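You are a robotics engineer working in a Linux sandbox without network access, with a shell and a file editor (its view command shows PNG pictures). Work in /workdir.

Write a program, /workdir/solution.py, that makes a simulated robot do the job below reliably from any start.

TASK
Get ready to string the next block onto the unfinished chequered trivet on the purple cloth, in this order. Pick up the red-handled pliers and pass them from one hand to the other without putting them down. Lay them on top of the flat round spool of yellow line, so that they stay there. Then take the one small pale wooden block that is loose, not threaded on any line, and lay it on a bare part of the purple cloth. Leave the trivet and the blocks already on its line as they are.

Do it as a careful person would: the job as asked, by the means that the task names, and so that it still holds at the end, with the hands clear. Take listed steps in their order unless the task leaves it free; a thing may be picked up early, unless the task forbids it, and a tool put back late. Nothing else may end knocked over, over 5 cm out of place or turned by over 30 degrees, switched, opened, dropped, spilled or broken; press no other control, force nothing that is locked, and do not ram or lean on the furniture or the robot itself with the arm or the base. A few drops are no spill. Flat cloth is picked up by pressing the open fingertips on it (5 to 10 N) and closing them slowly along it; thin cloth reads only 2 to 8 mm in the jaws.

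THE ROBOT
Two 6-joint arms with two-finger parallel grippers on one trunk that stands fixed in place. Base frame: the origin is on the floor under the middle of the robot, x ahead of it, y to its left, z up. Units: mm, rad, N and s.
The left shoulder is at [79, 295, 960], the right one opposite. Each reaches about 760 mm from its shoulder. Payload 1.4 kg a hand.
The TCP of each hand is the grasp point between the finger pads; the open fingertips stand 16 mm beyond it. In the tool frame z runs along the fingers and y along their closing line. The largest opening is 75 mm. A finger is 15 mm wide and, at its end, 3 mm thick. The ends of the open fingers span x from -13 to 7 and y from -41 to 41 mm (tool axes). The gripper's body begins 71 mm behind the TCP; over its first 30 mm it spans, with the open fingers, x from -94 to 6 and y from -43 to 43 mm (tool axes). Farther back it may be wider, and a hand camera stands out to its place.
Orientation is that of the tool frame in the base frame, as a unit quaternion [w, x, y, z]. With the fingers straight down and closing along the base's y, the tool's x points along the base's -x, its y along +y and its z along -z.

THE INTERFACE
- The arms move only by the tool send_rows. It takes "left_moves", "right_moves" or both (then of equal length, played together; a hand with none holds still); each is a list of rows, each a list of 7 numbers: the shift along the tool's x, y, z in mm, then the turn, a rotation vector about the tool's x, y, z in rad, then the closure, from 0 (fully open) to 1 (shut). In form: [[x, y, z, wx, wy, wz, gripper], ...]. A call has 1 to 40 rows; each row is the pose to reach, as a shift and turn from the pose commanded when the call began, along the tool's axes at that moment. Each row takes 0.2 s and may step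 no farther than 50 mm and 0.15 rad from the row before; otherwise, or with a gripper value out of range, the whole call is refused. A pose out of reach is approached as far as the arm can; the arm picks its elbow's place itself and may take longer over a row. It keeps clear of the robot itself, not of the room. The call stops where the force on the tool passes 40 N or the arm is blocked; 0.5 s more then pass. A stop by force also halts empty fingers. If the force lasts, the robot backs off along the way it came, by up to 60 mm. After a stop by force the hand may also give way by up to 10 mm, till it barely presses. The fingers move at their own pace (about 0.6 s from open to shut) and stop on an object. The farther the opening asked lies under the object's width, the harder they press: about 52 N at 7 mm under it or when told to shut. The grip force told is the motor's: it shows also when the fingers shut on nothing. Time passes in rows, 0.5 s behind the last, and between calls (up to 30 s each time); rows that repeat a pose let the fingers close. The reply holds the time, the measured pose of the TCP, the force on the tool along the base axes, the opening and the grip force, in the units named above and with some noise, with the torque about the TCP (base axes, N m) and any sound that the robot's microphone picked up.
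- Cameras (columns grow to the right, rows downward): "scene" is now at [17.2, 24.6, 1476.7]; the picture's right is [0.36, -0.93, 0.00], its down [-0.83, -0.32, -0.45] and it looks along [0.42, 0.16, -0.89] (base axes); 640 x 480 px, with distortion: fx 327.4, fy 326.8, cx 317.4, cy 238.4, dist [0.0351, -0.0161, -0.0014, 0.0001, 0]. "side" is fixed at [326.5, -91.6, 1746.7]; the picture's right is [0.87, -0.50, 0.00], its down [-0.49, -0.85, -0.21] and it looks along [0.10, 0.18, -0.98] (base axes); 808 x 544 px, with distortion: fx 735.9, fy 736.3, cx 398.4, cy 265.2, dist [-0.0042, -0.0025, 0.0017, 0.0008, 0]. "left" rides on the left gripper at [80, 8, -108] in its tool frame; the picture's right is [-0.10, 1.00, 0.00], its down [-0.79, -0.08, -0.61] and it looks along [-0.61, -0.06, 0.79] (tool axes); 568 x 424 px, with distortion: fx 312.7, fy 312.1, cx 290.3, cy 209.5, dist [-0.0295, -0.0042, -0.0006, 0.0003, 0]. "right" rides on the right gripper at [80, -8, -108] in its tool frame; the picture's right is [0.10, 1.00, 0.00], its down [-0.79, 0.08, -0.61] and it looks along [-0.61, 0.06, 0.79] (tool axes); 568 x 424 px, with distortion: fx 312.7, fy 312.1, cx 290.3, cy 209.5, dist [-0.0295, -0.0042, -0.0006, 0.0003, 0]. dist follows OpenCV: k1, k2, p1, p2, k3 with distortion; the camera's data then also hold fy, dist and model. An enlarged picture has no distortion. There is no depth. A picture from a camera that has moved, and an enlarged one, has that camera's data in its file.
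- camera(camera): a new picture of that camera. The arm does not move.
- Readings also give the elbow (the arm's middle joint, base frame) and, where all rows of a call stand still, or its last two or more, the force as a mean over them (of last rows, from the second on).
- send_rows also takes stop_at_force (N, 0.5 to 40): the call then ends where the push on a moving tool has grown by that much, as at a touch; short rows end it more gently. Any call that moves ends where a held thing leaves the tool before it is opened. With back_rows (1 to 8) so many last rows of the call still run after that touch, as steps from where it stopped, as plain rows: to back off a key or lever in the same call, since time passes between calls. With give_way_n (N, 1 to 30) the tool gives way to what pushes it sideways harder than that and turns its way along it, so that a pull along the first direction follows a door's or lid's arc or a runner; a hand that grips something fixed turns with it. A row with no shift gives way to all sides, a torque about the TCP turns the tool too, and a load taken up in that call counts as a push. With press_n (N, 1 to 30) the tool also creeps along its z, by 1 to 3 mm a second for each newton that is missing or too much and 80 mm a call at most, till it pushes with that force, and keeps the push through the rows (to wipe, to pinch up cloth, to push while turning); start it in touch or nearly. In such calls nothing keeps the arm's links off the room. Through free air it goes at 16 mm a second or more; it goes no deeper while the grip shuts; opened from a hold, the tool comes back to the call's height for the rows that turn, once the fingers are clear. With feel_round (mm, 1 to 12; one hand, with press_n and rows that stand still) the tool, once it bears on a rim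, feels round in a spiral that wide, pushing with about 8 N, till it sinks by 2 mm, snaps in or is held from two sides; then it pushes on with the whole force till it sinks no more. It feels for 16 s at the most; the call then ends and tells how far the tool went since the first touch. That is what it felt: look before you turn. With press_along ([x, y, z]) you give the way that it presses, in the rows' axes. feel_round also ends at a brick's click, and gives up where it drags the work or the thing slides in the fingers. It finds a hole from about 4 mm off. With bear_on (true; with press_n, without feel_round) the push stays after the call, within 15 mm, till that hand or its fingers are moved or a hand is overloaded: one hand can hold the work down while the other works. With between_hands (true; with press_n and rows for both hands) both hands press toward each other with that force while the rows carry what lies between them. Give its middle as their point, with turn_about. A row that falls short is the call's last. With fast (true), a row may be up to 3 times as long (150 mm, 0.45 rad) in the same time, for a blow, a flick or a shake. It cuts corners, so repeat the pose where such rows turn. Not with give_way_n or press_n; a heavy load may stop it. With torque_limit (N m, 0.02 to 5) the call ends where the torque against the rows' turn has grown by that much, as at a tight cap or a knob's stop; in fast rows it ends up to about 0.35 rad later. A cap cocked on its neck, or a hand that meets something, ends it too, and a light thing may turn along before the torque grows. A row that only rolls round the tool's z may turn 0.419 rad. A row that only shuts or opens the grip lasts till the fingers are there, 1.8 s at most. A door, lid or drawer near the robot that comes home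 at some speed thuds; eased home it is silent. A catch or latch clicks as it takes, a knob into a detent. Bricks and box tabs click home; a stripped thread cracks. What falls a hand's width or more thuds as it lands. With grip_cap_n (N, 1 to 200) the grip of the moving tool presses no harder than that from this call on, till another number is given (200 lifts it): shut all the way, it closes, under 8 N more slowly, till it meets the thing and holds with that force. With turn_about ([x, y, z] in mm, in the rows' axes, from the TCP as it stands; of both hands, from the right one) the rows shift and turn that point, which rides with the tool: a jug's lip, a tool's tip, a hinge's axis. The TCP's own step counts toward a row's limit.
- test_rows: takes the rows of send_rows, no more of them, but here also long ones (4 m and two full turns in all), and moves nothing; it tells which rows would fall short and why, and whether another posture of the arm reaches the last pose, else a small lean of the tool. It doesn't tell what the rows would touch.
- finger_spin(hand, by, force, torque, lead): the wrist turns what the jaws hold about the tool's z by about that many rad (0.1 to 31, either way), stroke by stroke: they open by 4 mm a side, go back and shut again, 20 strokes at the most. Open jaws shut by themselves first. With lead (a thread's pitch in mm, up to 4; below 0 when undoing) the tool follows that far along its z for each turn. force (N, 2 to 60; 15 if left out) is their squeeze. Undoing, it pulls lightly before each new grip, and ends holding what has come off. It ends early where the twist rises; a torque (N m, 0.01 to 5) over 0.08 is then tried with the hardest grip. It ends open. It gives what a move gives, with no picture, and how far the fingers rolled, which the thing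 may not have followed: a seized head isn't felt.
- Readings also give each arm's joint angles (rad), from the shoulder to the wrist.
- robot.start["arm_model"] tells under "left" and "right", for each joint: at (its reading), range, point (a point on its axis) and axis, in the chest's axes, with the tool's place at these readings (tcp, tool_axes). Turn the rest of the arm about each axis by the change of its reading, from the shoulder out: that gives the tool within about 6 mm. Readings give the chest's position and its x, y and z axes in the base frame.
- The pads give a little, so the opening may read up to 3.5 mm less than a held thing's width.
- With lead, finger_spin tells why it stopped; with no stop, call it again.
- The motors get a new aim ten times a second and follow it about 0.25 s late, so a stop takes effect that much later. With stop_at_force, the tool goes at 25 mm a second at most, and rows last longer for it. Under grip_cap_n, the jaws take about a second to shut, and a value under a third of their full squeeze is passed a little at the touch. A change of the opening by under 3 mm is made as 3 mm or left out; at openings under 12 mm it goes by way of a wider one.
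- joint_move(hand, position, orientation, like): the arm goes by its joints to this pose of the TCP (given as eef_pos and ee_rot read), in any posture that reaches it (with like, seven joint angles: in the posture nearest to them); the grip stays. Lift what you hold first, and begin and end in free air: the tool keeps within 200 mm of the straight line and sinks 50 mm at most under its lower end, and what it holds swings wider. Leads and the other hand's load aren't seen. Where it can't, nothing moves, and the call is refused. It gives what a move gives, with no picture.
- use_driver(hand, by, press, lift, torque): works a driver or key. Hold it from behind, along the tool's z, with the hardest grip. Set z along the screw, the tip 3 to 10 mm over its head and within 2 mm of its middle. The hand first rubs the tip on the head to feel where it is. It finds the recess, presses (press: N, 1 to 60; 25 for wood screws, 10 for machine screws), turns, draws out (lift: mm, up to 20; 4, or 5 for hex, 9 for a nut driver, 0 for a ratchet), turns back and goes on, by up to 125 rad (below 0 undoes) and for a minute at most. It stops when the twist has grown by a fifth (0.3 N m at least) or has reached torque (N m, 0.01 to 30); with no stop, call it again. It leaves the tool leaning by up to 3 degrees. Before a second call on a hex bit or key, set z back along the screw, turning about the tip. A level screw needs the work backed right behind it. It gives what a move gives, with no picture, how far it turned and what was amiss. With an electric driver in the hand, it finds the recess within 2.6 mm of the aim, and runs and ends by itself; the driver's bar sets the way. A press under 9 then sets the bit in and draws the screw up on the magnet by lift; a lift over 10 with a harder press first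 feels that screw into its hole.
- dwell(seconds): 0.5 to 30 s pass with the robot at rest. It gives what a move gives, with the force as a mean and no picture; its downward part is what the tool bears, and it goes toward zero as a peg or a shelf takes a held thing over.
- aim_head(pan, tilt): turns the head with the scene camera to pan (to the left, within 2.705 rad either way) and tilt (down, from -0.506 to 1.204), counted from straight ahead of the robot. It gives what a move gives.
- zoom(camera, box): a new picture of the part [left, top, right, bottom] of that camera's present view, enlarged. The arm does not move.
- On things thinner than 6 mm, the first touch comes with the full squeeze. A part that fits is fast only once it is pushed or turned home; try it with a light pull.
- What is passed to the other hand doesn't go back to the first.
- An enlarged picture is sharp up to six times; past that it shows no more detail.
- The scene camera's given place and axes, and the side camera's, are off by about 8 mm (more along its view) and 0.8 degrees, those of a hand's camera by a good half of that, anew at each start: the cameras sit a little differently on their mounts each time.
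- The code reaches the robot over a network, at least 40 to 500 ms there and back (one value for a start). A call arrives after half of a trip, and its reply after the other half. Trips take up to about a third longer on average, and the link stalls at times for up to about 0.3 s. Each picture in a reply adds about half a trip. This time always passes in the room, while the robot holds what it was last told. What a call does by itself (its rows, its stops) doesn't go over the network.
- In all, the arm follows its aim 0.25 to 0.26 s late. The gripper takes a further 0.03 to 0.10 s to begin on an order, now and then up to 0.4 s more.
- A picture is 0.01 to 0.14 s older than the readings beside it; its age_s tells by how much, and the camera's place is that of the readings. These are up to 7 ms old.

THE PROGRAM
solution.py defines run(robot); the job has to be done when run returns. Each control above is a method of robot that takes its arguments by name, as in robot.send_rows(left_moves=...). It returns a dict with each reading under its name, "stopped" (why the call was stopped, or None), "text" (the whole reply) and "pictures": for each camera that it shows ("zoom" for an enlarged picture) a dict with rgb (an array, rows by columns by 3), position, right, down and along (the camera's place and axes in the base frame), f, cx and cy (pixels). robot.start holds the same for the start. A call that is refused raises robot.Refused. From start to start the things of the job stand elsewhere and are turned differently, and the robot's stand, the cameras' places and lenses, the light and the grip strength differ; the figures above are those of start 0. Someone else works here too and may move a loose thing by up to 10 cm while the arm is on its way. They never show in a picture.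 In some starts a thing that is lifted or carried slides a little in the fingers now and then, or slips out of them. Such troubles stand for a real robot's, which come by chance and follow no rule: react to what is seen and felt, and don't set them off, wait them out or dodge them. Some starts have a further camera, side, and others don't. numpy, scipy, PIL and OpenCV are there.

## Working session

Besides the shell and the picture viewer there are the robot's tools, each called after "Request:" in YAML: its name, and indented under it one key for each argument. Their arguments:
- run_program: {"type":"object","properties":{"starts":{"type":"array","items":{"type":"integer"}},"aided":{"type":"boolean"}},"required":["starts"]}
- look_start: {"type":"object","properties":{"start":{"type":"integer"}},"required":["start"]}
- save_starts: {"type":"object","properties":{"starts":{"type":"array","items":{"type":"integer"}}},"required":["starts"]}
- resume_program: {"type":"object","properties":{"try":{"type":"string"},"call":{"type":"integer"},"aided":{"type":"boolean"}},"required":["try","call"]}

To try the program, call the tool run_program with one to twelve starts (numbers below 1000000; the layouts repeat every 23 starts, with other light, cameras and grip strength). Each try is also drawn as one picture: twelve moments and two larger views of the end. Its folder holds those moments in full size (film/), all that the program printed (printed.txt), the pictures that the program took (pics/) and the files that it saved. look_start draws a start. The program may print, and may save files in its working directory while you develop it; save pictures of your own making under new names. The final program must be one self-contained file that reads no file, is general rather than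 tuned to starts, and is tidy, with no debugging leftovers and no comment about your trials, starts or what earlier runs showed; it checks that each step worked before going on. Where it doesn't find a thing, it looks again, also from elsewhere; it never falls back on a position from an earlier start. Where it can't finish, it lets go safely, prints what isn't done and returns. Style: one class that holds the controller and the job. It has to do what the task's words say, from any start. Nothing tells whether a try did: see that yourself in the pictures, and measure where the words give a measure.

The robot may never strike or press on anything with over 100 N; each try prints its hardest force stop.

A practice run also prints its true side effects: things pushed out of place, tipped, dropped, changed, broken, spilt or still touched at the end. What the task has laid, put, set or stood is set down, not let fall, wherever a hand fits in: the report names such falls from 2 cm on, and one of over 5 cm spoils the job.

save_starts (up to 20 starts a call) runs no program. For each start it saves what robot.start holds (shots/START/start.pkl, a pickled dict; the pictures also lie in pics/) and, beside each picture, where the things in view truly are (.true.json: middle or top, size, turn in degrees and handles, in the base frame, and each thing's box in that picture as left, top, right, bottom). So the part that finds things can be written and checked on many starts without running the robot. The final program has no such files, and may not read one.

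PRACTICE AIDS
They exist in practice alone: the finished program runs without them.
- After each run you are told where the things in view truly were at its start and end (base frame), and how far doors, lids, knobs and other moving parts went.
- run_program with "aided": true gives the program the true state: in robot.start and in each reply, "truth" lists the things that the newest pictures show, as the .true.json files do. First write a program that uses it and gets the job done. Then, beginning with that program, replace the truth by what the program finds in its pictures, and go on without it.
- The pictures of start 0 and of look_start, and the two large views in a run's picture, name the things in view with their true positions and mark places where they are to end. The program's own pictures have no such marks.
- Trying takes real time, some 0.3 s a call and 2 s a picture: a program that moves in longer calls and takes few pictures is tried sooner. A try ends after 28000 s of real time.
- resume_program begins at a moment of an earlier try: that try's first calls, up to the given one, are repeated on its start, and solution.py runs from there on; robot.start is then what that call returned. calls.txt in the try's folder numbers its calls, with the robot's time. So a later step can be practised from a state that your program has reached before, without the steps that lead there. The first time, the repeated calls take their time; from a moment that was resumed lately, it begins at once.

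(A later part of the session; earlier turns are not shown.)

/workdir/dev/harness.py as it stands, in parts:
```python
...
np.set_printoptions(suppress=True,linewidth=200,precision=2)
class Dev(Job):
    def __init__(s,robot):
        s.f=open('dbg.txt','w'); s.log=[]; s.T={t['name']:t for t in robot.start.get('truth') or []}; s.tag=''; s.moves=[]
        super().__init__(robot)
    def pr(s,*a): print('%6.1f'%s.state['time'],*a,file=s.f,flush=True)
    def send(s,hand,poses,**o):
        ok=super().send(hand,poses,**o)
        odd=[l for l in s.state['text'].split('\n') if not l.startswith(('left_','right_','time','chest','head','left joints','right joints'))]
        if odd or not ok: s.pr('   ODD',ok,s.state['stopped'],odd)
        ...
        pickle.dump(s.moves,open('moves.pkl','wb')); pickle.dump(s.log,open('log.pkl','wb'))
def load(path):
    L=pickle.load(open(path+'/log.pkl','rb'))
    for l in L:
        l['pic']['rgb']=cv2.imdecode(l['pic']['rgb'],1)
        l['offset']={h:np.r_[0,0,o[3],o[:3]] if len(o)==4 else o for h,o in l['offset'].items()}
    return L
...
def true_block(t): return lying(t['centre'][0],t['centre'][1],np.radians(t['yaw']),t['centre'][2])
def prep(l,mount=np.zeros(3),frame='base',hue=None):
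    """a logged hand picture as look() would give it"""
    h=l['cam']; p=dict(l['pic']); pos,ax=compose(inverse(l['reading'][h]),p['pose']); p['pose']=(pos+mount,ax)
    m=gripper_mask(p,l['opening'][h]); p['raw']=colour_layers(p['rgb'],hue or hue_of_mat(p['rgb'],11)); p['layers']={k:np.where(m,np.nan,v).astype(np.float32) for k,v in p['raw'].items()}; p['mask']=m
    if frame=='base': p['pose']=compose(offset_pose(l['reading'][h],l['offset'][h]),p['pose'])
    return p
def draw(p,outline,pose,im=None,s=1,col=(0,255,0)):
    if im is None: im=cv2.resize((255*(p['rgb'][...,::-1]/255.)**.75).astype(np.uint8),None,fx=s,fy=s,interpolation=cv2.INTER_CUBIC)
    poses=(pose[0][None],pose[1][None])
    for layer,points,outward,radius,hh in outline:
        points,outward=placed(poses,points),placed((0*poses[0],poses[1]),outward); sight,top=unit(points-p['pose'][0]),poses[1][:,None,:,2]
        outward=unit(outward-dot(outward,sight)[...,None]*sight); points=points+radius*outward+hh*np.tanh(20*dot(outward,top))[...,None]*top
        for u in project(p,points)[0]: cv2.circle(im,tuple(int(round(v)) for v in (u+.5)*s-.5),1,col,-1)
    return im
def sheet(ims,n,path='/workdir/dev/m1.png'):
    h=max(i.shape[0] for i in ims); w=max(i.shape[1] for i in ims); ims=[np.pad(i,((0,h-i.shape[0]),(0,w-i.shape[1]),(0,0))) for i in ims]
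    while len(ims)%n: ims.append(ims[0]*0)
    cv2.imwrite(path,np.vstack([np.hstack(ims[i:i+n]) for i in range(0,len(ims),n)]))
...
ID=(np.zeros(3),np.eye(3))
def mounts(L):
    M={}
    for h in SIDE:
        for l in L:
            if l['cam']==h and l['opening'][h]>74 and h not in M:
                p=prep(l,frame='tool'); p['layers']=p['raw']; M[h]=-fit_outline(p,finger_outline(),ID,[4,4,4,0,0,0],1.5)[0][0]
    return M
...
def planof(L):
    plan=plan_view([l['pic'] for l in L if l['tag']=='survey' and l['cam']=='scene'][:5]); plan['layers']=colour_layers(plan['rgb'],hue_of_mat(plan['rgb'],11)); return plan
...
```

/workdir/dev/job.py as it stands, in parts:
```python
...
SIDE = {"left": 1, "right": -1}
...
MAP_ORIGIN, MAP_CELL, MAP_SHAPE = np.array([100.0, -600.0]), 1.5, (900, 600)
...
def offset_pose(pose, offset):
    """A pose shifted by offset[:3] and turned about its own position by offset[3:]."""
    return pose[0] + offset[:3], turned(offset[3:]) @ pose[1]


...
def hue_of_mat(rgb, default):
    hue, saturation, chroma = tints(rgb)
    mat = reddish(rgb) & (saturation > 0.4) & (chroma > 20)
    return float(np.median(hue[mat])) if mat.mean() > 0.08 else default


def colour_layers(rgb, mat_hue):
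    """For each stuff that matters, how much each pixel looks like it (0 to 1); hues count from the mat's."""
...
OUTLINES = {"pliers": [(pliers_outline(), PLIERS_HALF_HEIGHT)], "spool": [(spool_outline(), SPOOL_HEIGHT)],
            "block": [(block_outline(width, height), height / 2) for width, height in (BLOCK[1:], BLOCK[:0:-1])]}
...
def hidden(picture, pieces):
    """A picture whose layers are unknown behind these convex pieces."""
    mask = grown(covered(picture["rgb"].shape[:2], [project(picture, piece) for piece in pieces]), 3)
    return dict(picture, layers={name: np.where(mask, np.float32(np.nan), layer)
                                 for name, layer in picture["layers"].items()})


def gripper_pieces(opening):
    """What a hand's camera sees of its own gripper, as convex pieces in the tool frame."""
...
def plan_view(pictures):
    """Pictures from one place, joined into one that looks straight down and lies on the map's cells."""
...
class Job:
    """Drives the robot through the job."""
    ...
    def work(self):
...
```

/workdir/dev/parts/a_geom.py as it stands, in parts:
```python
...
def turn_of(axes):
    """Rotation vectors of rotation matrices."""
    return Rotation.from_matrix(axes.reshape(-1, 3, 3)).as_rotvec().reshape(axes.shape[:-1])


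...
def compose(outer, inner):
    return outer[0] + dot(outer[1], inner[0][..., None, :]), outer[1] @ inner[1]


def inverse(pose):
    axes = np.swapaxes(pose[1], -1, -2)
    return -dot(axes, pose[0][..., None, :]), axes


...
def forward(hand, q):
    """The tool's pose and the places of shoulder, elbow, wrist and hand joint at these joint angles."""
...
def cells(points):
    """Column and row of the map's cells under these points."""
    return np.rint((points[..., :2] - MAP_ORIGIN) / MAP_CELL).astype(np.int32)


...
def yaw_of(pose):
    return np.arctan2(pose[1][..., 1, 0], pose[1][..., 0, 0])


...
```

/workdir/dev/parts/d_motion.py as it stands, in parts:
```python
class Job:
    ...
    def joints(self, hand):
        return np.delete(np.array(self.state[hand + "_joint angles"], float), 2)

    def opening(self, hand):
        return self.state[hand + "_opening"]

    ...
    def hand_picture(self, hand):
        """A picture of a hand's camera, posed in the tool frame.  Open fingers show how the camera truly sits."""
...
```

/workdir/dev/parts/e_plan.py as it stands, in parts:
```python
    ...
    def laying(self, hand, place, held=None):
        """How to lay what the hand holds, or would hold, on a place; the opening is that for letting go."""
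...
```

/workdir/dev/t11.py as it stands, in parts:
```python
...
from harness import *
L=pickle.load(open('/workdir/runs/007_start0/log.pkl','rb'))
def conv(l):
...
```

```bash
                sighted = self.rise(hand) and self.places[name] and self.sight(hand, name)
            if not sighted or bool(held) != bool(self.held[hand]):
                break
        self.rise(hand)
        return None

    def descend(self, hand, name, planned):
        """Goes down in stages, following the thing, till the hand bears lightly.  False if the plan no longer holds."""
        planned_for, held = self.places[name], self.held[hand]
        relative, goal = compose(inverse(planned_for), planned), planned
        for distance in (40, 18, -PRESS):
            aim = backed_off(goal, distance) if distance > 0 else (goal[0] + distance * UP, goal[1])
            if not (self.line(hand, aim, 8 if distance > 20 else 4, learn=distance > 0) and self.sight(hand, name)):
                return False
            place = self.places[name]
            goal = compose(place, relative)[0] if name == "pliers" else planned[0] + place[0] - planned_for[0], planned[1]
            if (level_distance(goal[0], planned[0]) > 14 or (name != "spool" and angle_between(place[1], planned_for[1]) > 0.3)
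                    or (held and not self.holds_as(hand, held))):
                return False
        miss = self.pose(hand)[0] - goal[0]
        return np.linalg.norm(miss[:2]) < 9 and miss[2] < 6

    def holds_as(self, hand, held):
        """Whether the hand still holds its load about as it did."""
        return bool(self.held[hand]) and np.abs(span_of(self.held[hand]) - span_of(held)).max() < 12

    def pick_up(self, hand, name, planner, force):
        if not self.come_down(hand, name, planner):
            return False
        position, axes = compose(inverse(self.pose(hand)), self.places[name])
        wide = self.asked[hand]
        self.grip(hand, 0, force)
        if self.opening(hand) < {"pliers": 18, "block": 3}[name]:
            self.grip(hand, wide)
            self.rise(hand)
            return False
        self.held[hand] = name, (position - [0, placed((position, axes), HULLS[name]).mean(0)[1], 0], axes)
        self.note(name, None)
        self.rise(hand)
        if self.held[hand]:
            self.look(hand)
        return bool(self.held[hand])

    def put_down(self, hand, place):
        """Sets what the hand holds down on a place and draws back.  Gives the pose that it was left in, or None."""
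        plan = self.come_down(hand, place, self.laying)
        if not plan:
            return None
        pose = compose(self.pose(hand), self.held[hand][1])
        self.held[hand] = None
        self.grip(hand, min(plan[2], self.opening(hand) + 24))
        self.rise(hand)
        return pose

    def hand_over(self, giver, taker):
        """The taker comes up to the pliers from their far face, by its own camera, and the giver lets go."""
        self.grip(taker, FULL_OPENING)
        offer, grip = self.meeting(giver, taker)
        if not self.travel(giver, offer):
            return False
        self.check_grip(giver, self.hand_picture(giver))
        pliers = compose(compose(self.pose(giver), self.held[giver][1]), TURNED_OVER)
        if not self.travel(taker, compose(pliers, backed_off(grip, STAND_OFF))):
            return False
        spread, taken = np.repeat([15, 0.1], 3), False
        for distance in (60, 28, 0, 0, 0, 0):
            seen, match, _ = fit_outline(self.hand_picture(taker), OUTLINES["pliers"][0][0],
                                         compose(inverse(self.pose(taker)), pliers), spread, 3 + spread[0] / 8)
            if match < 0.5:
                break
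            pliers, spread = compose(self.pose(taker), seen), np.repeat([5, 0.04], 3)
            miss = inverse(seen)[0] - grip[0]
            if (np.abs(miss) < [6, 4, 3]).all():
                self.grip(taker, 0)
                taken = self.opening(taker) > 18
                break
            if not (self.line(taker, compose(pliers, backed_off(grip, distance)), pace=6) and self.held[giver]):
                break
        leaving = giver if taken else taker
        if taken:
            face = compose(self.pose(giver), self.held[giver][1]) if self.held[giver] else compose(pliers, TURNED_OVER)
            self.held[taker], self.held[giver], self.taker = ("pliers", seen), None, taker
        else:
            face = pliers
        self.grip(leaving, FULL_OPENING)
        self.line(leaving, compose(face, backed_off(compose(inverse(face), self.pose(leaving)), HOVER)), pace=7)
        if taken and self.held[taker]:
            self.check_grip(taker, self.hand_picture(taker))
        return taken

    def pull_block(self):
        """Slides a block that is too far for a grasp nearer."""
        hand = min(SIDE, key=lambda side: self.block_pull(side, self.places["block"])[0])
        plan = self.come_down(hand, "block", self.block_pull)
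        if not plan:
            return False
        (position, axes), way, block = self.pose(hand), plan[3], self.places["block"]
        pressed = position - PRESS * UP
        self.line(hand, (pressed + way, axes), pace=4, learn=False, start=(pressed, axes))
        self.rise(hand)
        self.note("block", (block[0] + way, block[1]))
        self.note("block", find_thing(self.look(hand), "block", self.where("block")))
        return bool(self.places["block"])

    # ------------------------------------------------------------------------------------------ the job

    def pass_pliers(self):
        giver = self.holder("pliers")
        if not giver:
            if not (self.locate("spool", SIDE) and self.locate("pliers", SIDE)):
                return
            giver = min(SIDE, key=lambda hand: self.pliers_grasp(hand, self.places["pliers"])[0])
            if not self.pick_up(giver, "pliers", self.pliers_grasp, 200):
                return
        if not self.hand_over(giver, OTHER[giver]) and not self.held[giver]:
            self.park(OTHER[giver])

    def lay_pliers(self):
        hand = self.taker
        if not self.locate("spool", [hand]):
            return
        if not (self.held[hand] or self.locate("pliers", [hand]) and self.pick_up(hand, "pliers", self.pliers_grasp, 200)):
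            return
        left_as = self.put_down(hand, "spool")
        if left_as:
            level = lying(*left_as[0][:2], yaw_of(left_as), self.places["spool"][0][2] + PLIERS_HALF_HEIGHT)
            pliers = track_thing(self.look(hand), "pliers", level, 8)
            self.laid["pliers"] = bool(pliers) and self.on_spool(pliers)
            self.note("pliers", pliers)
            self.survey()

    def lay_block(self):
        hand = self.holder("block")
        if not hand:
            if not self.locate("block", SIDE):
                return
            for pulls in range(5):
                cost, hand = min((self.block_grasp(side, self.places["block"])[0], side) for side in SIDE)
                if cost < 9 + 4 * pulls or not self.pull_block():
                    break
            if not (self.places["block"] and self.pick_up(hand, "block", self.block_grasp, 25)):
                return
        left_as = self.put_down(hand, "cloth")
        if left_as:
            block = track_thing(self.look(hand), "block", lying(*left_as[0][:2], yaw_of(left_as), TABLE + 6), 6)
            self.survey()
            block = self.places["block"] or block
            self.laid["block"] = self.laid["pliers"] and bool(block) and on_map(self.bare, block[0])

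    def let_go(self):
        """Sets down whatever a hand still holds on the freest part of the table near it."""
        grid = level_grid(MAP_ORIGIN, MAP_CELL, MAP_SHAPE, TABLE)
        for hand in SIDE:
            for reach in (430, 560):
                if self.held[hand]:
                    merit = np.minimum(self.free, 100) - np.abs(level_distance(grid, arm_base(hand)) - reach)
                    self.places["table"] = grid[np.unravel_index(merit.argmax(), MAP_SHAPE)], np.eye(3)
                    self.put_down(hand, "table")

    def steps_left(self):
        steps = [(self.taker, self.pass_pliers, "pass the pliers from one hand to the other"),
                 (self.laid["pliers"], self.lay_pliers, "lay the pliers on the spool"),
                 (self.laid["block"], self.lay_block, "lay the loose block on the cloth")]
        return [(step, words) for done, step, words in steps if not done]

    def work(self):
        for hand in SIDE:
            self.hand_picture(hand)
        tries = {}
        while self.steps_left():
            step, words = self.steps_left()[0]
            tries[words] = tries.get(words, 0) + 1
            if tries[words] > TRIES:
                break
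            try:
                step()
            except self.robot.Refused as refusal:
                print("A call was refused:", refusal)
        self.let_go()
        for hand in SIDE:
            self.park(hand)
        for _, words in self.steps_left():
            print("Not done:", words)


def run(robot):
    Job(robot).work()
E
python - <<'E'
def sub(path,a,b):
    s=open(path).read(); assert s.count(a)==1,(path,a,s.count(a)); open(path,'w').write(s.replace(a,b))
A='/workdir/dev/parts/a_geom.py'; C='/workdir/dev/parts/c_see.py'
sub(A,'''
# The things.''','''STAND_OFF = 100.0                                           # the same, before it takes something from the other hand
PRESS = 7.0                                                 # how far the soft arm is sent beyond a touch
TRIES = 6
PARKING = {"left": (np.array([130.0, 530, 960]), 1.27), "right": (np.array([290.0, -360, 960]), -0.25)}
LOOKOUTS = [((250, 440, 900), 0.5, -0.45), ((430, 170, 930), -0.4, -0.1), ((330, 260, 900), -0.9, -0.45),
            ((430, 330, 930), 0.3, -0.1)]                   # place, yaw and tilt for the left hand; mirrored for the right
SURVEY_SPOTS = np.array([[330, 400, 760.0], [620, 300, 760], [400, 0, 760], [680, -80, 760]])

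# The things.''')
sub(A,'MAT_HUE = 11.0','''TURNED_OVER = np.zeros(3), np.diag([1.0, -1, -1])
CLUTTER_HEIGHT = 36.0
MAT_HUE = 11.0''')
sub(C,'''def find_thing(''','''def span_of(held):
    """Points that span what a hand holds, in the tool frame."""
    return placed(held[1], HULLS[held[0]]) if held else np.zeros((0, 3))


def find_thing(''')
E
dev/build.sh; python -c "import sys; sys.path.insert(0,'dev'); import job"; wc dev/job.py
```

```text
 1311  8249 68517 dev/job.py
```

```bash
cd /workdir; df -h . | tail -1; du -sh runs; ls runs/009_start8/pics | head -20; ls runs/009_start8/pics | wc -l; wc -l dev/parts/*; python - <<'E'
s=open('/workdir/dev/harness.py').read()
i=s.index('class Dev'); j=s.index('def load(')
s=s[:i]+'''def brief(x):
    if isinstance(x,tuple) and len(x)==2 and isinstance(x[0],np.ndarray) and np.shape(x[1])==(3,3):
        R=x[1]
        if abs(R[2,2]-1)<1e-6: return '%s@%.0f'%(x[0].round(1),np.degrees(yaw_of(x)))
        return '%s z(%.0f,%.0f) x%s'%(x[0].round(1),np.degrees(np.arctan2(R[1,2],R[0,2])),np.degrees(np.arccos(np.clip(-R[2,2],-1,1))),R[:,0].round(2))
    if isinstance(x,(tuple,list)): return '('+', '.join(brief(y) for y in x)+')'
    if isinstance(x,np.ndarray): return str(x.round(1))
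    if isinstance(x,float): return '%.1f'%x
    if callable(x): return x.__name__
    if isinstance(x,dict): return '.'
    return str(x)
NAMES={'pliers':'pliers','spool':'line spool','block':'pale wooden block'}
class Dev(Job):
    def __init__(s,robot):
        s.f=open('dbg.txt','w'); s.log=[]; s.T={t['name']:t for t in robot.start.get('truth') or []}; s.stack=[]; s.moves=[]; s.maps=[]
        super().__init__(robot)
        for f in ('fit_outline','track_cloth'):
            if not hasattr(job,'_'+f): setattr(job,'_'+f,getattr(job,f))
        def fit(picture,outline,guess,spread,*a):
            r=job._fit_outline(picture,outline,guess,spread,*a); s.log[-1]['fits'].append((picture['pose'],outline,r,guess)); return r
        job.fit_outline=fit
    def pr(s,*a): print('%6.1f'%s.state['time'],' '*len(s.stack),*a,file=s.f,flush=True)
    def send(s,hand,poses,**o):
        ok=super().send(hand,poses,**o)
        odd=[l for l in s.state['text'].split('\\n') if not l.startswith(('left_','right_','time','chest','head','left joints','right joints'))]
        if odd or not ok: s.pr('ODD',ok,s.state['stopped'],odd,s.opening(hand),s.state[hand+'_eef_pos'])
        return ok
    def follow(s,hand,path,pace,learn=True):
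        ok=super().follow(hand,path,pace,learn); s.moves.append(dict(hand=hand,path=path,cmd=s.command[hand],q=s.joints(hand),read=s.reading(hand),learn=learn and ok,load=s.held[hand] and s.held[hand][0])); (p,R),_=forward(hand,path[-1]); p1,R1=s.reading(hand)
        s.pr('move',hand[0],s.pose(hand)[0].round(),'err',(p1-p).round(1),np.degrees(turn_of(R1@R.T)).round(1),'trim',s.trim[hand][:3].round(),'op',s.opening(hand),'' if learn else 'nolearn'); return ok
    def grip(s,hand,*a,**k):
        r=super().grip(hand,*a,**k); s.pr('grip',hand[0],brief(a),s.opening(hand),s.state[hand+'_grip_force']); return r
    def picture(s,camera,box=None):
        reply=s.robot.camera(camera=camera) if box is None else s.robot.zoom(camera=camera,box=box)
        class R:
            camera=zoom=staticmethod(lambda **k:reply)
        rb,s.robot=s.robot,R
        try: p=super().picture(camera,box)
        finally: s.robot=rb
        for t in reply.get('truth') or []: s.T[t['name']]=t
        s.log.append(dict(cam=camera,tag='/'.join(s.stack),pic=dict(p),time=s.state['time'],truth={t['name']:t for t in reply.get('truth') or []},T=dict(s.T),fits=[],held=dict(s.held),places=dict(s.places),hue=dict(s.hue),mount=dict(s.mount),
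            reading={h:s.reading(h) for h in SIDE},joints={h:s.joints(h) for h in SIDE},opening={h:s.opening(h) for h in SIDE},offset={h:s.offset[h].copy() for h in SIDE},mat_yaw=s.mat_yaw))
        return p
    def fits(s): return ' '.join('%.2f/%.2f'%f[2][1:] for f in s.log[-1]['fits'])
    def look(s,hand):
        p=super().look(hand); o=s.offset[hand]; s.log[-1]['offset'][hand]=o.copy(); return p
    def sight(s,hand,name):
        r=super().sight(hand,name); o=s.offset[hand]; t=s.log[-1]['truth'].get(NAMES.get(name))
        s.pr('sight #%d'%(len(s.log)-1),hand[0],name,brief(s.places[name]),s.fits(),'off',o[:3].round(),np.degrees(o[3:]).round(1),'true %s@%d'%(t['centre'],t['yaw']) if t else ''); return r
    def check_grip(s,hand,p):
        super().check_grip(hand,p)
        if s.held[hand][0]=='pliers': s.pr('held #%d'%(len(s.log)-1),hand[0],s.held[hand][1][0].round(1),'x',s.held[hand][1][1][:,0].round(2),'z',s.held[hand][1][1][:,2].round(2),s.fits())
    def survey(s):
        s.stack.append('survey'); super().survey(); s.stack.pop()
        s.pr('survey #%d'%(len(s.log)-5),{k:brief(v) for k,v in s.places.items()},'yaw %.1f'%np.degrees(s.mat_yaw),s.laid,s.fits())
        s.maps.append({k:np.packbits(getattr(s,k)) for k in('table','bare','trivet','clutter')}|dict(places=dict(s.places),at=len(s.log)-5))
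    def save(s):
        for l in s.log: l['pic']['rgb']=cv2.imencode('.png',l['pic']['rgb'])[1]
        pickle.dump(s.moves,open('moves.pkl','wb')); pickle.dump(s.log,open('log.pkl','wb')); pickle.dump(s.maps,open('maps.pkl','wb'))
def wrap(n,enter,only_false=False):
    def f(s,*a,**k):
        if enter: s.pr('>',n,*[brief(x) for x in a]); s.stack.append(n)
        try: r=getattr(Job,n)(s,*a,**k)
        finally:
            if enter: s.stack.pop()
        if not only_false or not r: s.pr('<' if enter else '=',n,'' if enter else a[0],brief(r),*([s.fits()] if n=='hand_over' else []))
        return r
    f.__name__=n; setattr(Dev,n,f)
for n in 'pass_pliers lay_pliers lay_block pull_block hand_over pick_up put_down let_go'.split(): wrap(n,True)
for n in 'pliers_grasp block_grasp block_pull meeting'.split(): wrap(n,False)
for n in 'travel line descend locate'.split(): wrap(n,False,True)
def _laying(s,hand,place,held=None):
    r=Job.laying(s,hand,place,held)
    if not held: s.pr('= laying',hand,brief(r))
    return r
Dev.laying=_laying
def dev_run(robot):
    j=Dev(robot); t=time.process_time()
    try: j.work()
    finally: j.pr('END cpu %.0f'%(time.process_time()-t),j.laid); j.save()
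'''+s[j:]
i=s.index('def prep('); j=s.index('def draw(')
s=s[:i]+'''def prep(l,frame='base'):
    """a logged hand picture as look() would give it"""
    h=l['cam']; p=dict(l['pic']); pos,ax=compose(inverse(l['reading'][h]),p['pose']); p['pose']=(pos+l['mount'][h][0],ax)
    p['raw']=p['layers']=colour_layers(p['rgb'],hue_of_mat(p['rgb'],l['hue'][h])); p=hidden(p,gripper_pieces(l['opening'][h]))
    if frame=='base': p['pose']=compose(offset_pose(l['reading'][h],l['offset'][h]),p['pose'])
    return p
'''+s[j:]
i=s.index('def mounts(')
s=s[:i]+'''def planof(L,at):
    plan=plan_view([l['pic'] for l in L[at:at+5]]); plan['layers']=colour_layers(plan['rgb'],hue_of_mat(plan['rgb'],11)); return plan
'''
open('/workdir/dev/harness.py','w').write(s)
E
cat > solution.py <<'E'
import sys; sys.path.insert(0,'/workdir/dev')
from harness import dev_run as run
E
cat > dev/show.py <<'E'
"""show.py RUN idx... : logged pictures with their fits; sN: survey N"""
import sys; sys.path.insert(0,'/workdir/dev')
from harness import *
import glob
ims=[]; L=None
for a in sys.argv[1:]:
    if '_' in a: run='/workdir/runs/'+a.replace('_','_start') if 'start' not in a else '/workdir/runs/'+a; L=load(run); continue
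    if a[0]=='s':
        m=pickle.load(open(run+'/maps.pkl','rb'))[int(a[1:])]; p=planof(L,m['at']); im=(255*(p['rgb'][...,::-1]/255.)**.75).astype(np.uint8).copy()
        for k,c in (('table',(255,255,0)),('clutter',(255,0,0)),('bare',(0,255,255)),('trivet',(255,255,255))):
            cv2.drawContours(im,cv2.findContours(np.unpackbits(m[k]).reshape(MAP_SHAPE),1,1)[0],-1,c,1)
        for k,v in m['places'].items():
            if v and k in OUTLINES: draw(p,OUTLINES[k][0][0],v,im)
            elif v: cv2.circle(im,tuple(map(int,cells(v[0]))),3,(0,255,0),-1)
        ims.append(im[190:790,:520]); continue
    l=L[int(a)]; p=dict(l['pic']); im=(255*(p['rgb'][...,::-1]/255.)**.75).astype(np.uint8).copy()
    for pose,o,r,g in l['fits']: draw(dict(p,pose=pose),o,r[0],im,col=(0,255,0) if r[1]>.5 else (255,200,0))
    cv2.putText(im,a+' '+' '.join('%.2f'%f[2][1] for f in l['fits']),(4,16),0,.5,(255,255,255),1); ims.append(im)
sheet(ims,min(len(ims),3 if len(ims)!=4 else 2))
E
cat > dev/t14.py <<'E'
import sys; sys.path.insert(0,'dev')
from harness import *
out=[]
for k in range(40):
    st=pickle.load(open('shots/%d/start.pkl'%k,'rb'))
    class R: start=st; camera=staticmethod(lambda camera:st)
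    j=Job(R)
    for h in SIDE: j.hand_picture(h)
    out.append('%d: %.2f %.2f h%.0f %.0f'%(k,j.mount['left'][1],j.mount['right'][1],j.hue['left'],j.hue['right']))
print(' | '.join(out))
E
python dev/t14.py
```

```text
/dev/vda        252G  2.0G   80G   3% /
334M	runs
000_left.json
000_left.png
000_right.json
000_right.png
000_scene.json
000_scene.png
000_side.json
000_side.png
006_scene.json
006_scene.png
007_zoom.json
007_zoom.png
008_zoom.json
008_zoom.png
009_zoom.json
009_zoom.png
010_zoom.json
010_zoom.png
011_side.json
011_side.png
70
  251 dev/parts/a_geom.py
  102 dev/parts/b_cam.py
  294 dev/parts/c_see.py
  332 dev/parts/d_motion.py
  119 dev/parts/e_plan.py
  213 dev/parts/f_job.py
 1311 total
0: 1.19 0.80 h11 11 | 1: 1.25 0.99 h12 12 | 2: 1.04 1.03 h13 12 | 3: 1.29 1.03 h12 12 | 4: 1.25 1.25 h11 12 | 5: 1.33 1.10 h13 13 | 6: 1.25 1.29 h11 10 | 7: 1.24 1.05 h13 13 | 8: 1.10 1.16 h11 12 | 9: 1.14 1.24 h11 12 | 10: 1.31 1.16 h12 12 | 11: 1.03 1.17 h13 12 | 12: 1.28 1.17 h12 12 | 13: 1.28 0.88 h10 11 | 14: 1.14 1.24 h11 12 | 15: 0.87 0.92 h10 11 | 16: 0.99 1.10 h11 12 | 17: 1.19 0.84 h13 12 | 18: 1.22 1.19 h10 10 | 19: 1.37 1.34 h11 11 | 20: 1.29 1.04 h13 12 | 21: 1.31 1.08 h10 11 | 22: 0.98 1.11 h12 12 | 23: 1.26 1.10 h12 11 | 24: 1.39 1.07 h12 12 | 25: 1.26 1.34 h12 12 | 26: 1.25 1.08 h12 11 | 27: 1.34 0.97 h12 12 | 28: 1.40 1.07 h12 12 | 29: 1.33 1.39 h12 12 | 30: 1.16 1.02 h11 11 | 31: 1.25 1.08 h12 13 | 32: 1.35 1.35 h11 12 | 33: 1.26 1.27 h13 14 | 34: 1.26 1.11 h11 12 | 35: 1.29 1.06 h12 12 | 36: 1.30 1.03 h12 12 | 37: 1.28 1.41 h12 12 | 38: 0.91 0.95 h12 12 | 39: 1.33 1.31 h11 12
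```

Request:
run_program:
  starts: [1]
  aided: true

```text
start 1: the program ran to its end; ended at 251 s after 101 calls; force stops 0; side effects: none; picture: runs/010_start1/film.png
truly, at the start (base frame, mm): pliers middle [231.0, 412.0, 768.0], turned 50.0 degrees; line spool middle [483.0, -91.0, 771.0], turned -12.0 degrees; pale wooden block middle [610.0, 89.0, 764.0], turned 79.0 degrees; microfibre cloth middle [491.0, 216.0, 761.0], its own corners [[456.0, 336.0, 762.0], [381.0, 153.0, 762.0], [527.0, 93.0, 762.0], [601.0, 282.0, 762.0]], 100% lying open; spool line middle [428.0, -64.0, 764.0]; block pair middle [427.0, 191.0, 767.0], turned to -0.1 degrees (shut 0.0, open 16.0); block pair middle [434.0, 216.0, 767.0], turned to -0.1 degrees (shut 0.0, open 16.0); block pair middle [442.0, 241.0, 767.0], turned to -1.5 degrees (shut 0.0, open 16.0); block pair middle [449.0, 265.0, 767.0], turned to 0.0 degrees (shut 0.0, open 16.0); inner strung block middle [452.0, 186.0, 766.0], turned -17.0 degrees; block pair middle [459.0, 208.0, 766.0], turned to -0.1 degrees (shut 0.0, open 16.0); block pair middle [457.0, 290.0, 767.0], turned to 0.1 degrees (shut 0.0, open 16.0); block pair middle [466.0, 233.0, 766.0], turned to -0.8 degrees (shut 0.0, open 16.0); outer strung block middle [446.0, 160.0, 766.0], turned -3.0 degrees; block pair middle [474.0, 258.0, 766.0], turned to 0.0 degrees (shut 0.0, open 16.0); working line middle [424.0, 116.0, 762.0]
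truly, at the end (base frame, mm): pliers middle [488.0, -130.0, 789.0], turned 118.0 degrees; line spool middle [483.0, -92.0, 771.0], turned -13.0 degrees; pale wooden block middle [610.0, 89.0, 764.0], turned 79.0 degrees; microfibre cloth middle [491.0, 216.0, 761.0], its own corners [[456.0, 336.0, 762.0], [381.0, 153.0, 762.0], [527.0, 93.0, 762.0], [601.0, 282.0, 762.0]], 100% lying open; spool line middle [429.0, -65.0, 764.0]; rubber stamp middle [682.0, -307.0, 797.0], turned -135.0 degrees
truly, parts that move: block pair turns from 0 (shut) to 16 (open) degrees: -0.1 at the start, -0.1 to -0.1 on the way, -0.1 at the end; block pair turns from 0 (shut) to 16 (open) degrees: -0.1 at the start, -0.1 to -0.1 on the way, -0.1 at the end; block pair turns from 0 (shut) to 16 (open) degrees: -1.5 at the start, -1.5 to -1.5 on the way, -1.5 at the end; block pair turns from 0 (shut) to 16 (open) degrees: 0 at the start, 0 to 0 on the way, 0 at the end; block pair turns from 0 (shut) to 16 (open) degrees: -0.1 at the start, -0.1 to -0.1 on the way, -0.1 at the end; block pair turns from 0 (shut) to 16 (open) degrees: 0.1 at the start, 0.1 to 0.1 on the way, 0.1 at the end; block pair turns from 0 (shut) to 16 (open) degrees: -0.8 at the start, -0.8 to -0.8 on the way, -0.8 at the end; block pair turns from 0 (shut) to 16 (open) degrees: 0 at the start, 0 to 0 on the way, 0 at the end
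Not done: lay the pliers on the spool
Not done: lay the loose block on the cloth
```

```bash
cd /workdir; cut -c1-230 runs/010_start1/dbg.txt | head -150
```

```text
   0.0  > pass_pliers
   8.3    move l [130. 528. 959.] err [-0.1 -2.4 -1.4] [-0.5  0.1 -0.3] trim [0. 1. 1.] op 75.0 
  13.6    move r [ 289. -360.  959.] err [-1.3 -0.4 -0.9] [-0.   0.5  0.1] trim [1. 0. 0.] op 75.0 
  14.8   survey #2 {'pliers': '[229.6 414.6 768. ]@50', 'spool': '[ 487.6 -103.9  782. ]@-84', 'block': '[614.4  78.3 766.5]@82', 'cloth': '[509.5 118.5 762. ]@0'} yaw 44.6 {'pliers': False, 'block': False} 0.57/1.00 0.06/1.00 0.0
  14.8   = pliers_grasp left (0.3, [262.3 453.2 777.1] z(-130,10) x[-0.64 -0.75  0.17], 55.0)
  14.8   = pliers_grasp right (inf, [264.3 455.6 777.9] z(-130,30) x[-0.56 -0.66  0.5 ], 55.0)
  14.8   > pick_up left pliers pliers_grasp 200
  14.8    = pliers_grasp left (0.3, [262.3 453.2 777.1] z(-130,10) x[-0.64 -0.75  0.17], 55.0)
  19.9    grip l (55.0) 55.0 0.1
  24.0    move l [266. 458. 848.] err [-0.7 -0.3  0.7] [ 0.2 -0.2 -0. ] trim [0. 1. 0.] op 55.0 
  24.0    sight #7 l pliers [224.4 417.4 768. ]@50 0.95/0.50 off [ 0.  0. -1.] [-0.  -2.  -0.6] true [231.0, 412.0, 768.0]@50
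  24.0    = pliers_grasp left (0.3, [257.2 455.9 777.1] z(-130,10) x[-0.64 -0.75  0.17], 55.0)
  26.8    move l [259. 459. 817.] err [-0.1  0.6  0.4] [ 0.  -0.2  0. ] trim [0. 1. 0.] op 55.0 
  26.8    sight #8 l pliers [222.8 418.6 768. ]@49 0.98/0.52 off [ 0.  0. -2.] [-0.5 -2.3 -1. ] true [231.0, 412.0, 768.0]@50
  30.1    move l [257. 459. 796.] err [0.4 0.4 0.6] [-0.2  0.2 -0. ] trim [ 0.  1. -0.] op 55.0 
  30.1    sight #9 l pliers [222.2 418.6 768. ]@49 0.95/0.52 off [ 0.  0. -2.] [-0.8 -2.4 -1.3] true [231.0, 412.0, 768.0]@50
  33.5    move l [256. 458. 776.] err [0.2 0.9 6. ] [0.2 0.1 0.1] trim [ 0.  1. -0.] op 54.9 nolearn
  33.5    sight #10 l pliers [222.7 419.  768. ]@49 0.92/0.52 off [ 0.  0. -2.] [-1.4 -2.5 -1.5] true [231.0, 412.0, 768.0]@50
  35.0    grip l (0, 200) 23.8 51.7
  37.2    move l [263. 462. 805.] err [ 4.1  3.2 -1.3] [ 0.8 -0.8  0.2] trim [-2. -1.  1.] op 23.8 
  37.2    held #11 l [47.9  2.2 16.6] x [-0.99 -0.03 -0.13] z [ 0.13 -0.   -0.99] 0.94/0.38
  37.2   < pick_up  True
  37.2   > hand_over left right
  38.5    grip r (75.0) 75.0 0.0
  38.5    = meeting left ([ 336.8   56.7 1061. ] z(-75,98) x[ 0.18 -0.1  -0.98], [-1.5  0.   6.3] z(0,3) x[-1.    0.   -0.05])
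  55.5    move l [ 334.   56. 1059.] err [-2.3 -1.1 -1.8] [ 0.2  0.8 -0.2] trim [-1. -0.  1.] op 23.8 
  55.5    held #12 l [44.9  0.5 19.5] x [-0.99 -0.01 -0.14] z [ 0.14 -0.01 -0.99] 0.82/0.40
  68.2    move r [ 377.  -67. 1042.] err [ 3.2 -0.2 -1.2] [-0.5 -0.5 -0.2] trim [-1.  0.  1.] op 75.0 
  72.4    move r [ 352.  -15. 1039.] err [-1.5  0.2 -0.5] [ 0.6  0.6 -0.1] trim [-0.  0.  1.] op 75.0 
  75.2    move r [ 348.   14. 1029.] err [-1.2 -1.3 -3.3] [-0.3  0.6  0.2] trim [0. 1. 3.] op 75.0 
  78.1    move r [ 343.   44. 1023.] err [0.8 1.2 0.3] [ 0.1  0.1 -0.1] trim [0. 0. 3.] op 75.0 
  80.2    grip r (0) 47.9 51.8
  81.2    grip l (75.0) 74.5 0.1
  85.2    move l [ 318.  121. 1051.] err [ 1.  -0.7 -0.8] [0.  0.6 0.5] trim [-1.  0.  2.] op 74.5 
  85.2    held #17 r [-5.8  1.3  7.3] x [-1.    0.01  0.07] z [-0.07  0.   -1.  ] 0.00/0.72 0.07/0.91
  85.2   < hand_over  True 0.00/0.72 0.07/0.91
  85.2  < pass_pliers  None
  85.2  > lay_pliers
  85.2   > put_down right spool
 100.9    move l [128. 530. 962.] err [-1.8  0.2  2. ] [-0.1 -0.4 -0.1] trim [-0.  0.  1.] op 74.5 
 100.9    = laying right (0.4, [ 495.8 -115.7  798.6] z(123,4) x[ 0.49 -0.87 -0.07], 75.0)
 109.8    move r [ 498. -116.  872.] err [0.6 1.2 3.6] [ 0.4 -0.4  0. ] trim [-0. -0.  1.] op 47.9 
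 109.8    held #18 r [-4.7  0.5  5.6] x [-1.   -0.    0.04] z [-0.04  0.01 -1.  ] 0.98/0.72
 109.8    sight #18 r spool [ 487.6 -103.9  782. ]@-84 0.98/0.72 off [ 0.  0. -5.] [ 0.9  1.8 -1.4] true [483.0, -91.0, 771.0]@-12
 109.8    = laying right (0.0, [ 494.5 -114.9  798.6] z(133,2) x[ 0.5  -0.87 -0.04], 75.0)
 112.5    move r [ 496. -115.  843.] err [0.7 0.8 4.2] [ 0.5 -0.5  0.1] trim [-1. -1. -1.] op 47.9 
 112.5    held #19 r [-4.2  0.8  4.9] x [-1.   -0.    0.02] z [-0.02  0.02 -1.  ] 0.97/0.70
 112.5    sight #19 r spool [ 487.6 -103.9  782. ]@-84 0.97/0.70 off [ 0.  0. -9.] [ 1.5  1.2 -1.7] true [483.0, -91.0, 771.0]@-12
 115.9    move r [ 494. -116.  815.] err [-0.3 -0.6 -1.5] [ 0.1  0.1 -0.1] trim [-0. -0. -0.] op 47.9 
 115.9    held #20 r [-5.2  0.6  6.1] x [-1.   -0.    0.04] z [-0.04  0.02 -1.  ] 0.95/0.72
 115.9    sight #20 r spool [ 487.6 -103.9  782. ]@-84 0.95/0.72 off [  0.   0. -10.] [ 1.7  0.9 -1.8] true [483.0, -91.0, 771.0]@-12
 119.2    move r [ 494. -114.  792.] err [-0.3  0.4  0.1] [-0.2  0.  -0. ] trim [-0. -0. -0.] op 47.9 nolearn
 119.2    held #21 r [-5.9  1.3  7.1] x [-1.    0.    0.05] z [-0.05  0.02 -1.  ] 0.91/0.72
 119.2    sight #21 r spool [ 487.6 -103.9  782. ]@-84 0.91/0.72 off [ 0.  0. -9.] [ 1.5  0.6 -2. ] true [483.0, -91.0, 771.0]@-12
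 120.7    grip r (71.9) 71.8 0.2
 124.1    move r [ 494. -116.  850.] err [-1.3 -1.  -3.2] [-0.3  0.4 -0. ] trim [0. 0. 1.] op 71.8 
 124.1   < put_down  [ 490.  -109.9  786.4] z(153,179) x[-0.5   0.87 -0.02]
 126.5    move r [ 495. -116.  872.] err [0.2 0.1 1. ] [-0.  0.  0.] trim [0. 0. 1.] op 71.8 
 138.6    move r [ 289. -359.  960.] err [-1.4  0.9 -0.2] [-0.4 -0.2  0.1] trim [ 1. -0.  1.] op 71.8 
 139.6   survey #23 {'pliers': '[ 513.8 -146.4  768. ]@117', 'spool': '[ 484.4 -102.9  782. ]@86', 'block': '[614.5  78.2 766.5]@82', 'cloth': '[509.5 118.5 762. ]@0'} yaw 44.6 {'pliers': False, 'block': False} 0.33/1.00 0.07/1.00
 139.6  < lay_pliers  None
 139.6  > lay_pliers
 139.6   > pick_up right pliers pliers_grasp 200
 139.6    = pliers_grasp right (2.5, [ 533.6 -185.7  776. ] z(0,0) x[-0.45  0.89  0.  ], 75.0)
 146.6    grip r (75.0) 74.8 0.1
 153.3    move r [ 534. -188.  847.] err [ 0.8 -2.2  0.7] [-0.1 -0.1  0. ] trim [0. 1. 1.] op 74.8 
 153.3    sight #28 r pliers None 0.51/0.66 0.51/0.66 0.41/0.89 0.52/0.66 off [ 0.  0. -1.] [-0.1  1.4 -2.8] true [488.0, -130.0, 789.0]@118
 153.3   < pick_up  False
 153.3  < lay_pliers  None
 153.3  > lay_pliers
 162.7    move r [ 290. -360.  960.] err [-0.3  0.4 -0.2] [ 0.2  0.2 -0.2] trim [1. 0. 1.] op 74.8 
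 163.7   survey #29 {'pliers': '[ 513.8 -146.4  768. ]@117', 'spool': '[ 484.4 -102.9  782. ]@86', 'block': '[614.5  78.1 766.5]@82', 'cloth': '[509.5 118.5 762. ]@0'} yaw 44.6 {'pliers': False, 'block': False} 0.33/1.00 0.07/1.00
 163.7   > pick_up right pliers pliers_grasp 200
 163.7    = pliers_grasp right (2.5, [ 533.6 -185.7  776. ] z(0,0) x[-0.45  0.89  0.  ], 75.0)
 176.4    move r [ 533. -187.  845.] err [-0.7 -1.2 -1.2] [-0.2 -0.   0.2] trim [1. 1. 1.] op 74.8 
 176.4    sight #34 r pliers None 0.48/0.69 0.48/0.70 0.42/0.68 0.55/0.50 off [ 0.  0. -0.] [-0.5  2.4 -3.1] true [488.0, -130.0, 789.0]@118
 176.4   < pick_up  False
 176.4  < lay_pliers  None
 176.4  > lay_pliers
 185.5    move r [ 290. -359.  961.] err [0.  1.1 0.7] [ 0.1 -0.2 -0.1] trim [1. 1. 1.] op 74.8 
 186.6   survey #35 {'pliers': '[ 513.7 -146.4  768. ]@117', 'spool': '[ 484.4 -102.9  782. ]@86', 'block': '[614.5  78.2 766.5]@82', 'cloth': '[509.5 118.5 762. ]@0'} yaw 44.6 {'pliers': False, 'block': False} 0.33/1.00 0.07/1.00
 186.6   > pick_up right pliers pliers_grasp 200
 186.6    = pliers_grasp right (2.5, [ 533.6 -185.7  776. ] z(0,0) x[-0.45  0.89  0.  ], 75.0)
 200.0    move r [ 534. -186.  846.] err [ 0.   0.1 -0.5] [-0.   0.1  0.2] trim [1. 0. 1.] op 74.8 
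 200.0    sight #40 r pliers None 0.47/0.71 0.49/0.71 0.40/0.94 0.40/0.94 off [0. 0. 1.] [-0.7  2.9 -3. ] true [488.0, -130.0, 789.0]@118
 200.0   < pick_up  False
 200.0  < lay_pliers  None
 200.0  > lay_pliers
 208.9    move r [ 290. -358.  961.] err [0.1 2.2 0.5] [-0.1 -0.2 -0.4] trim [ 1. -1.  1.] op 74.8 
 210.0   survey #41 {'pliers': '[ 513.8 -146.4  768. ]@117', 'spool': '[ 484.4 -102.9  782. ]@86', 'block': '[614.5  78.2 766.5]@82', 'cloth': '[509.5 118.5 762. ]@0'} yaw 44.6 {'pliers': False, 'block': False} 0.33/1.00 0.05/1.00
 210.0   > pick_up right pliers pliers_grasp 200
 210.0    = pliers_grasp right (2.5, [ 533.6 -185.7  776. ] z(0,0) x[-0.45  0.89  0.  ], 75.0)
 222.1    move r [ 533. -187.  847.] err [-0.2 -1.4  0.5] [-0.2  0.1  0.2] trim [1. 0. 1.] op 74.8 
 222.1    sight #46 r pliers None 0.48/0.71 0.48/0.70 0.39/0.93 0.39/0.94 off [0. 0. 1.] [-0.6  3.4 -3. ] true [488.0, -130.0, 789.0]@118
 222.1   < pick_up  False
 222.1  < lay_pliers  None
 222.1  > lay_pliers
 230.3    move r [ 290. -360.  960.] err [ 0.5  0.1 -0. ] [ 0.   0.1 -0.2] trim [1. 0. 1.] op 74.8 
 231.4   survey #47 {'pliers': '[ 513.8 -146.5  768. ]@117', 'spool': '[ 484.4 -102.9  782. ]@86', 'block': '[614.5  78.3 766.5]@82', 'cloth': '[509.5 118.5 762. ]@0'} yaw 44.6 {'pliers': False, 'block': False} 0.32/1.00 0.07/1.00
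 231.4   > pick_up right pliers pliers_grasp 200
 231.4    = pliers_grasp right (2.5, [ 533.9 -186.4  776.6] z(117,5) x[-0.45  0.89  0.09], 75.0)
 242.8    move r [ 535. -188.  846.] err [-0.2  0.8 -1. ] [0.1 0.  0.2] trim [ 1. -0.  1.] op 74.8 
 242.8    sight #52 r pliers None 0.48/0.72 0.48/0.72 0.41/0.94 0.52/0.58 off [0. 0. 1.] [-0.6  3.3 -3. ] true [488.0, -130.0, 789.0]@118
 242.8   < pick_up  False
 242.8  < lay_pliers  None
 242.8  > let_go
 242.8  < let_go  None
 250.8  move r [ 290. -360.  961.] err [ 0.2 -0.3  0.7] [-0.2 -0.  -0.3] trim [ 1. -0.  1.] op 74.8 
 250.8  END cpu 73 {'pliers': False, 'block': False}
```

View /workdir/runs/010_start1/film.png

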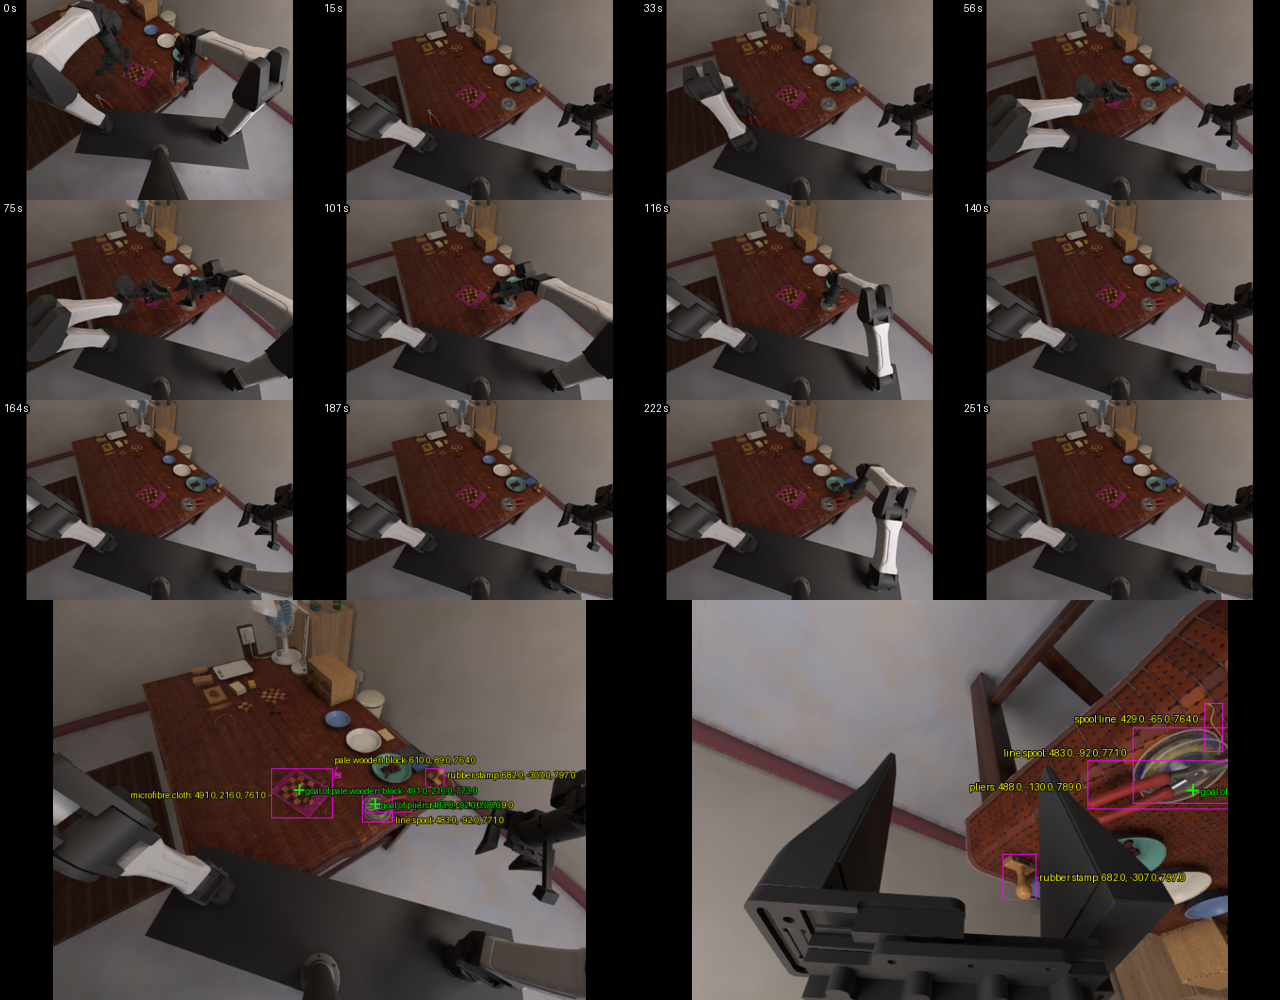

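```bash
cd /workdir; python dev/show.py 010_1 12 13 16 17 18 20 22 28 s1
```

```text
(no output)
```

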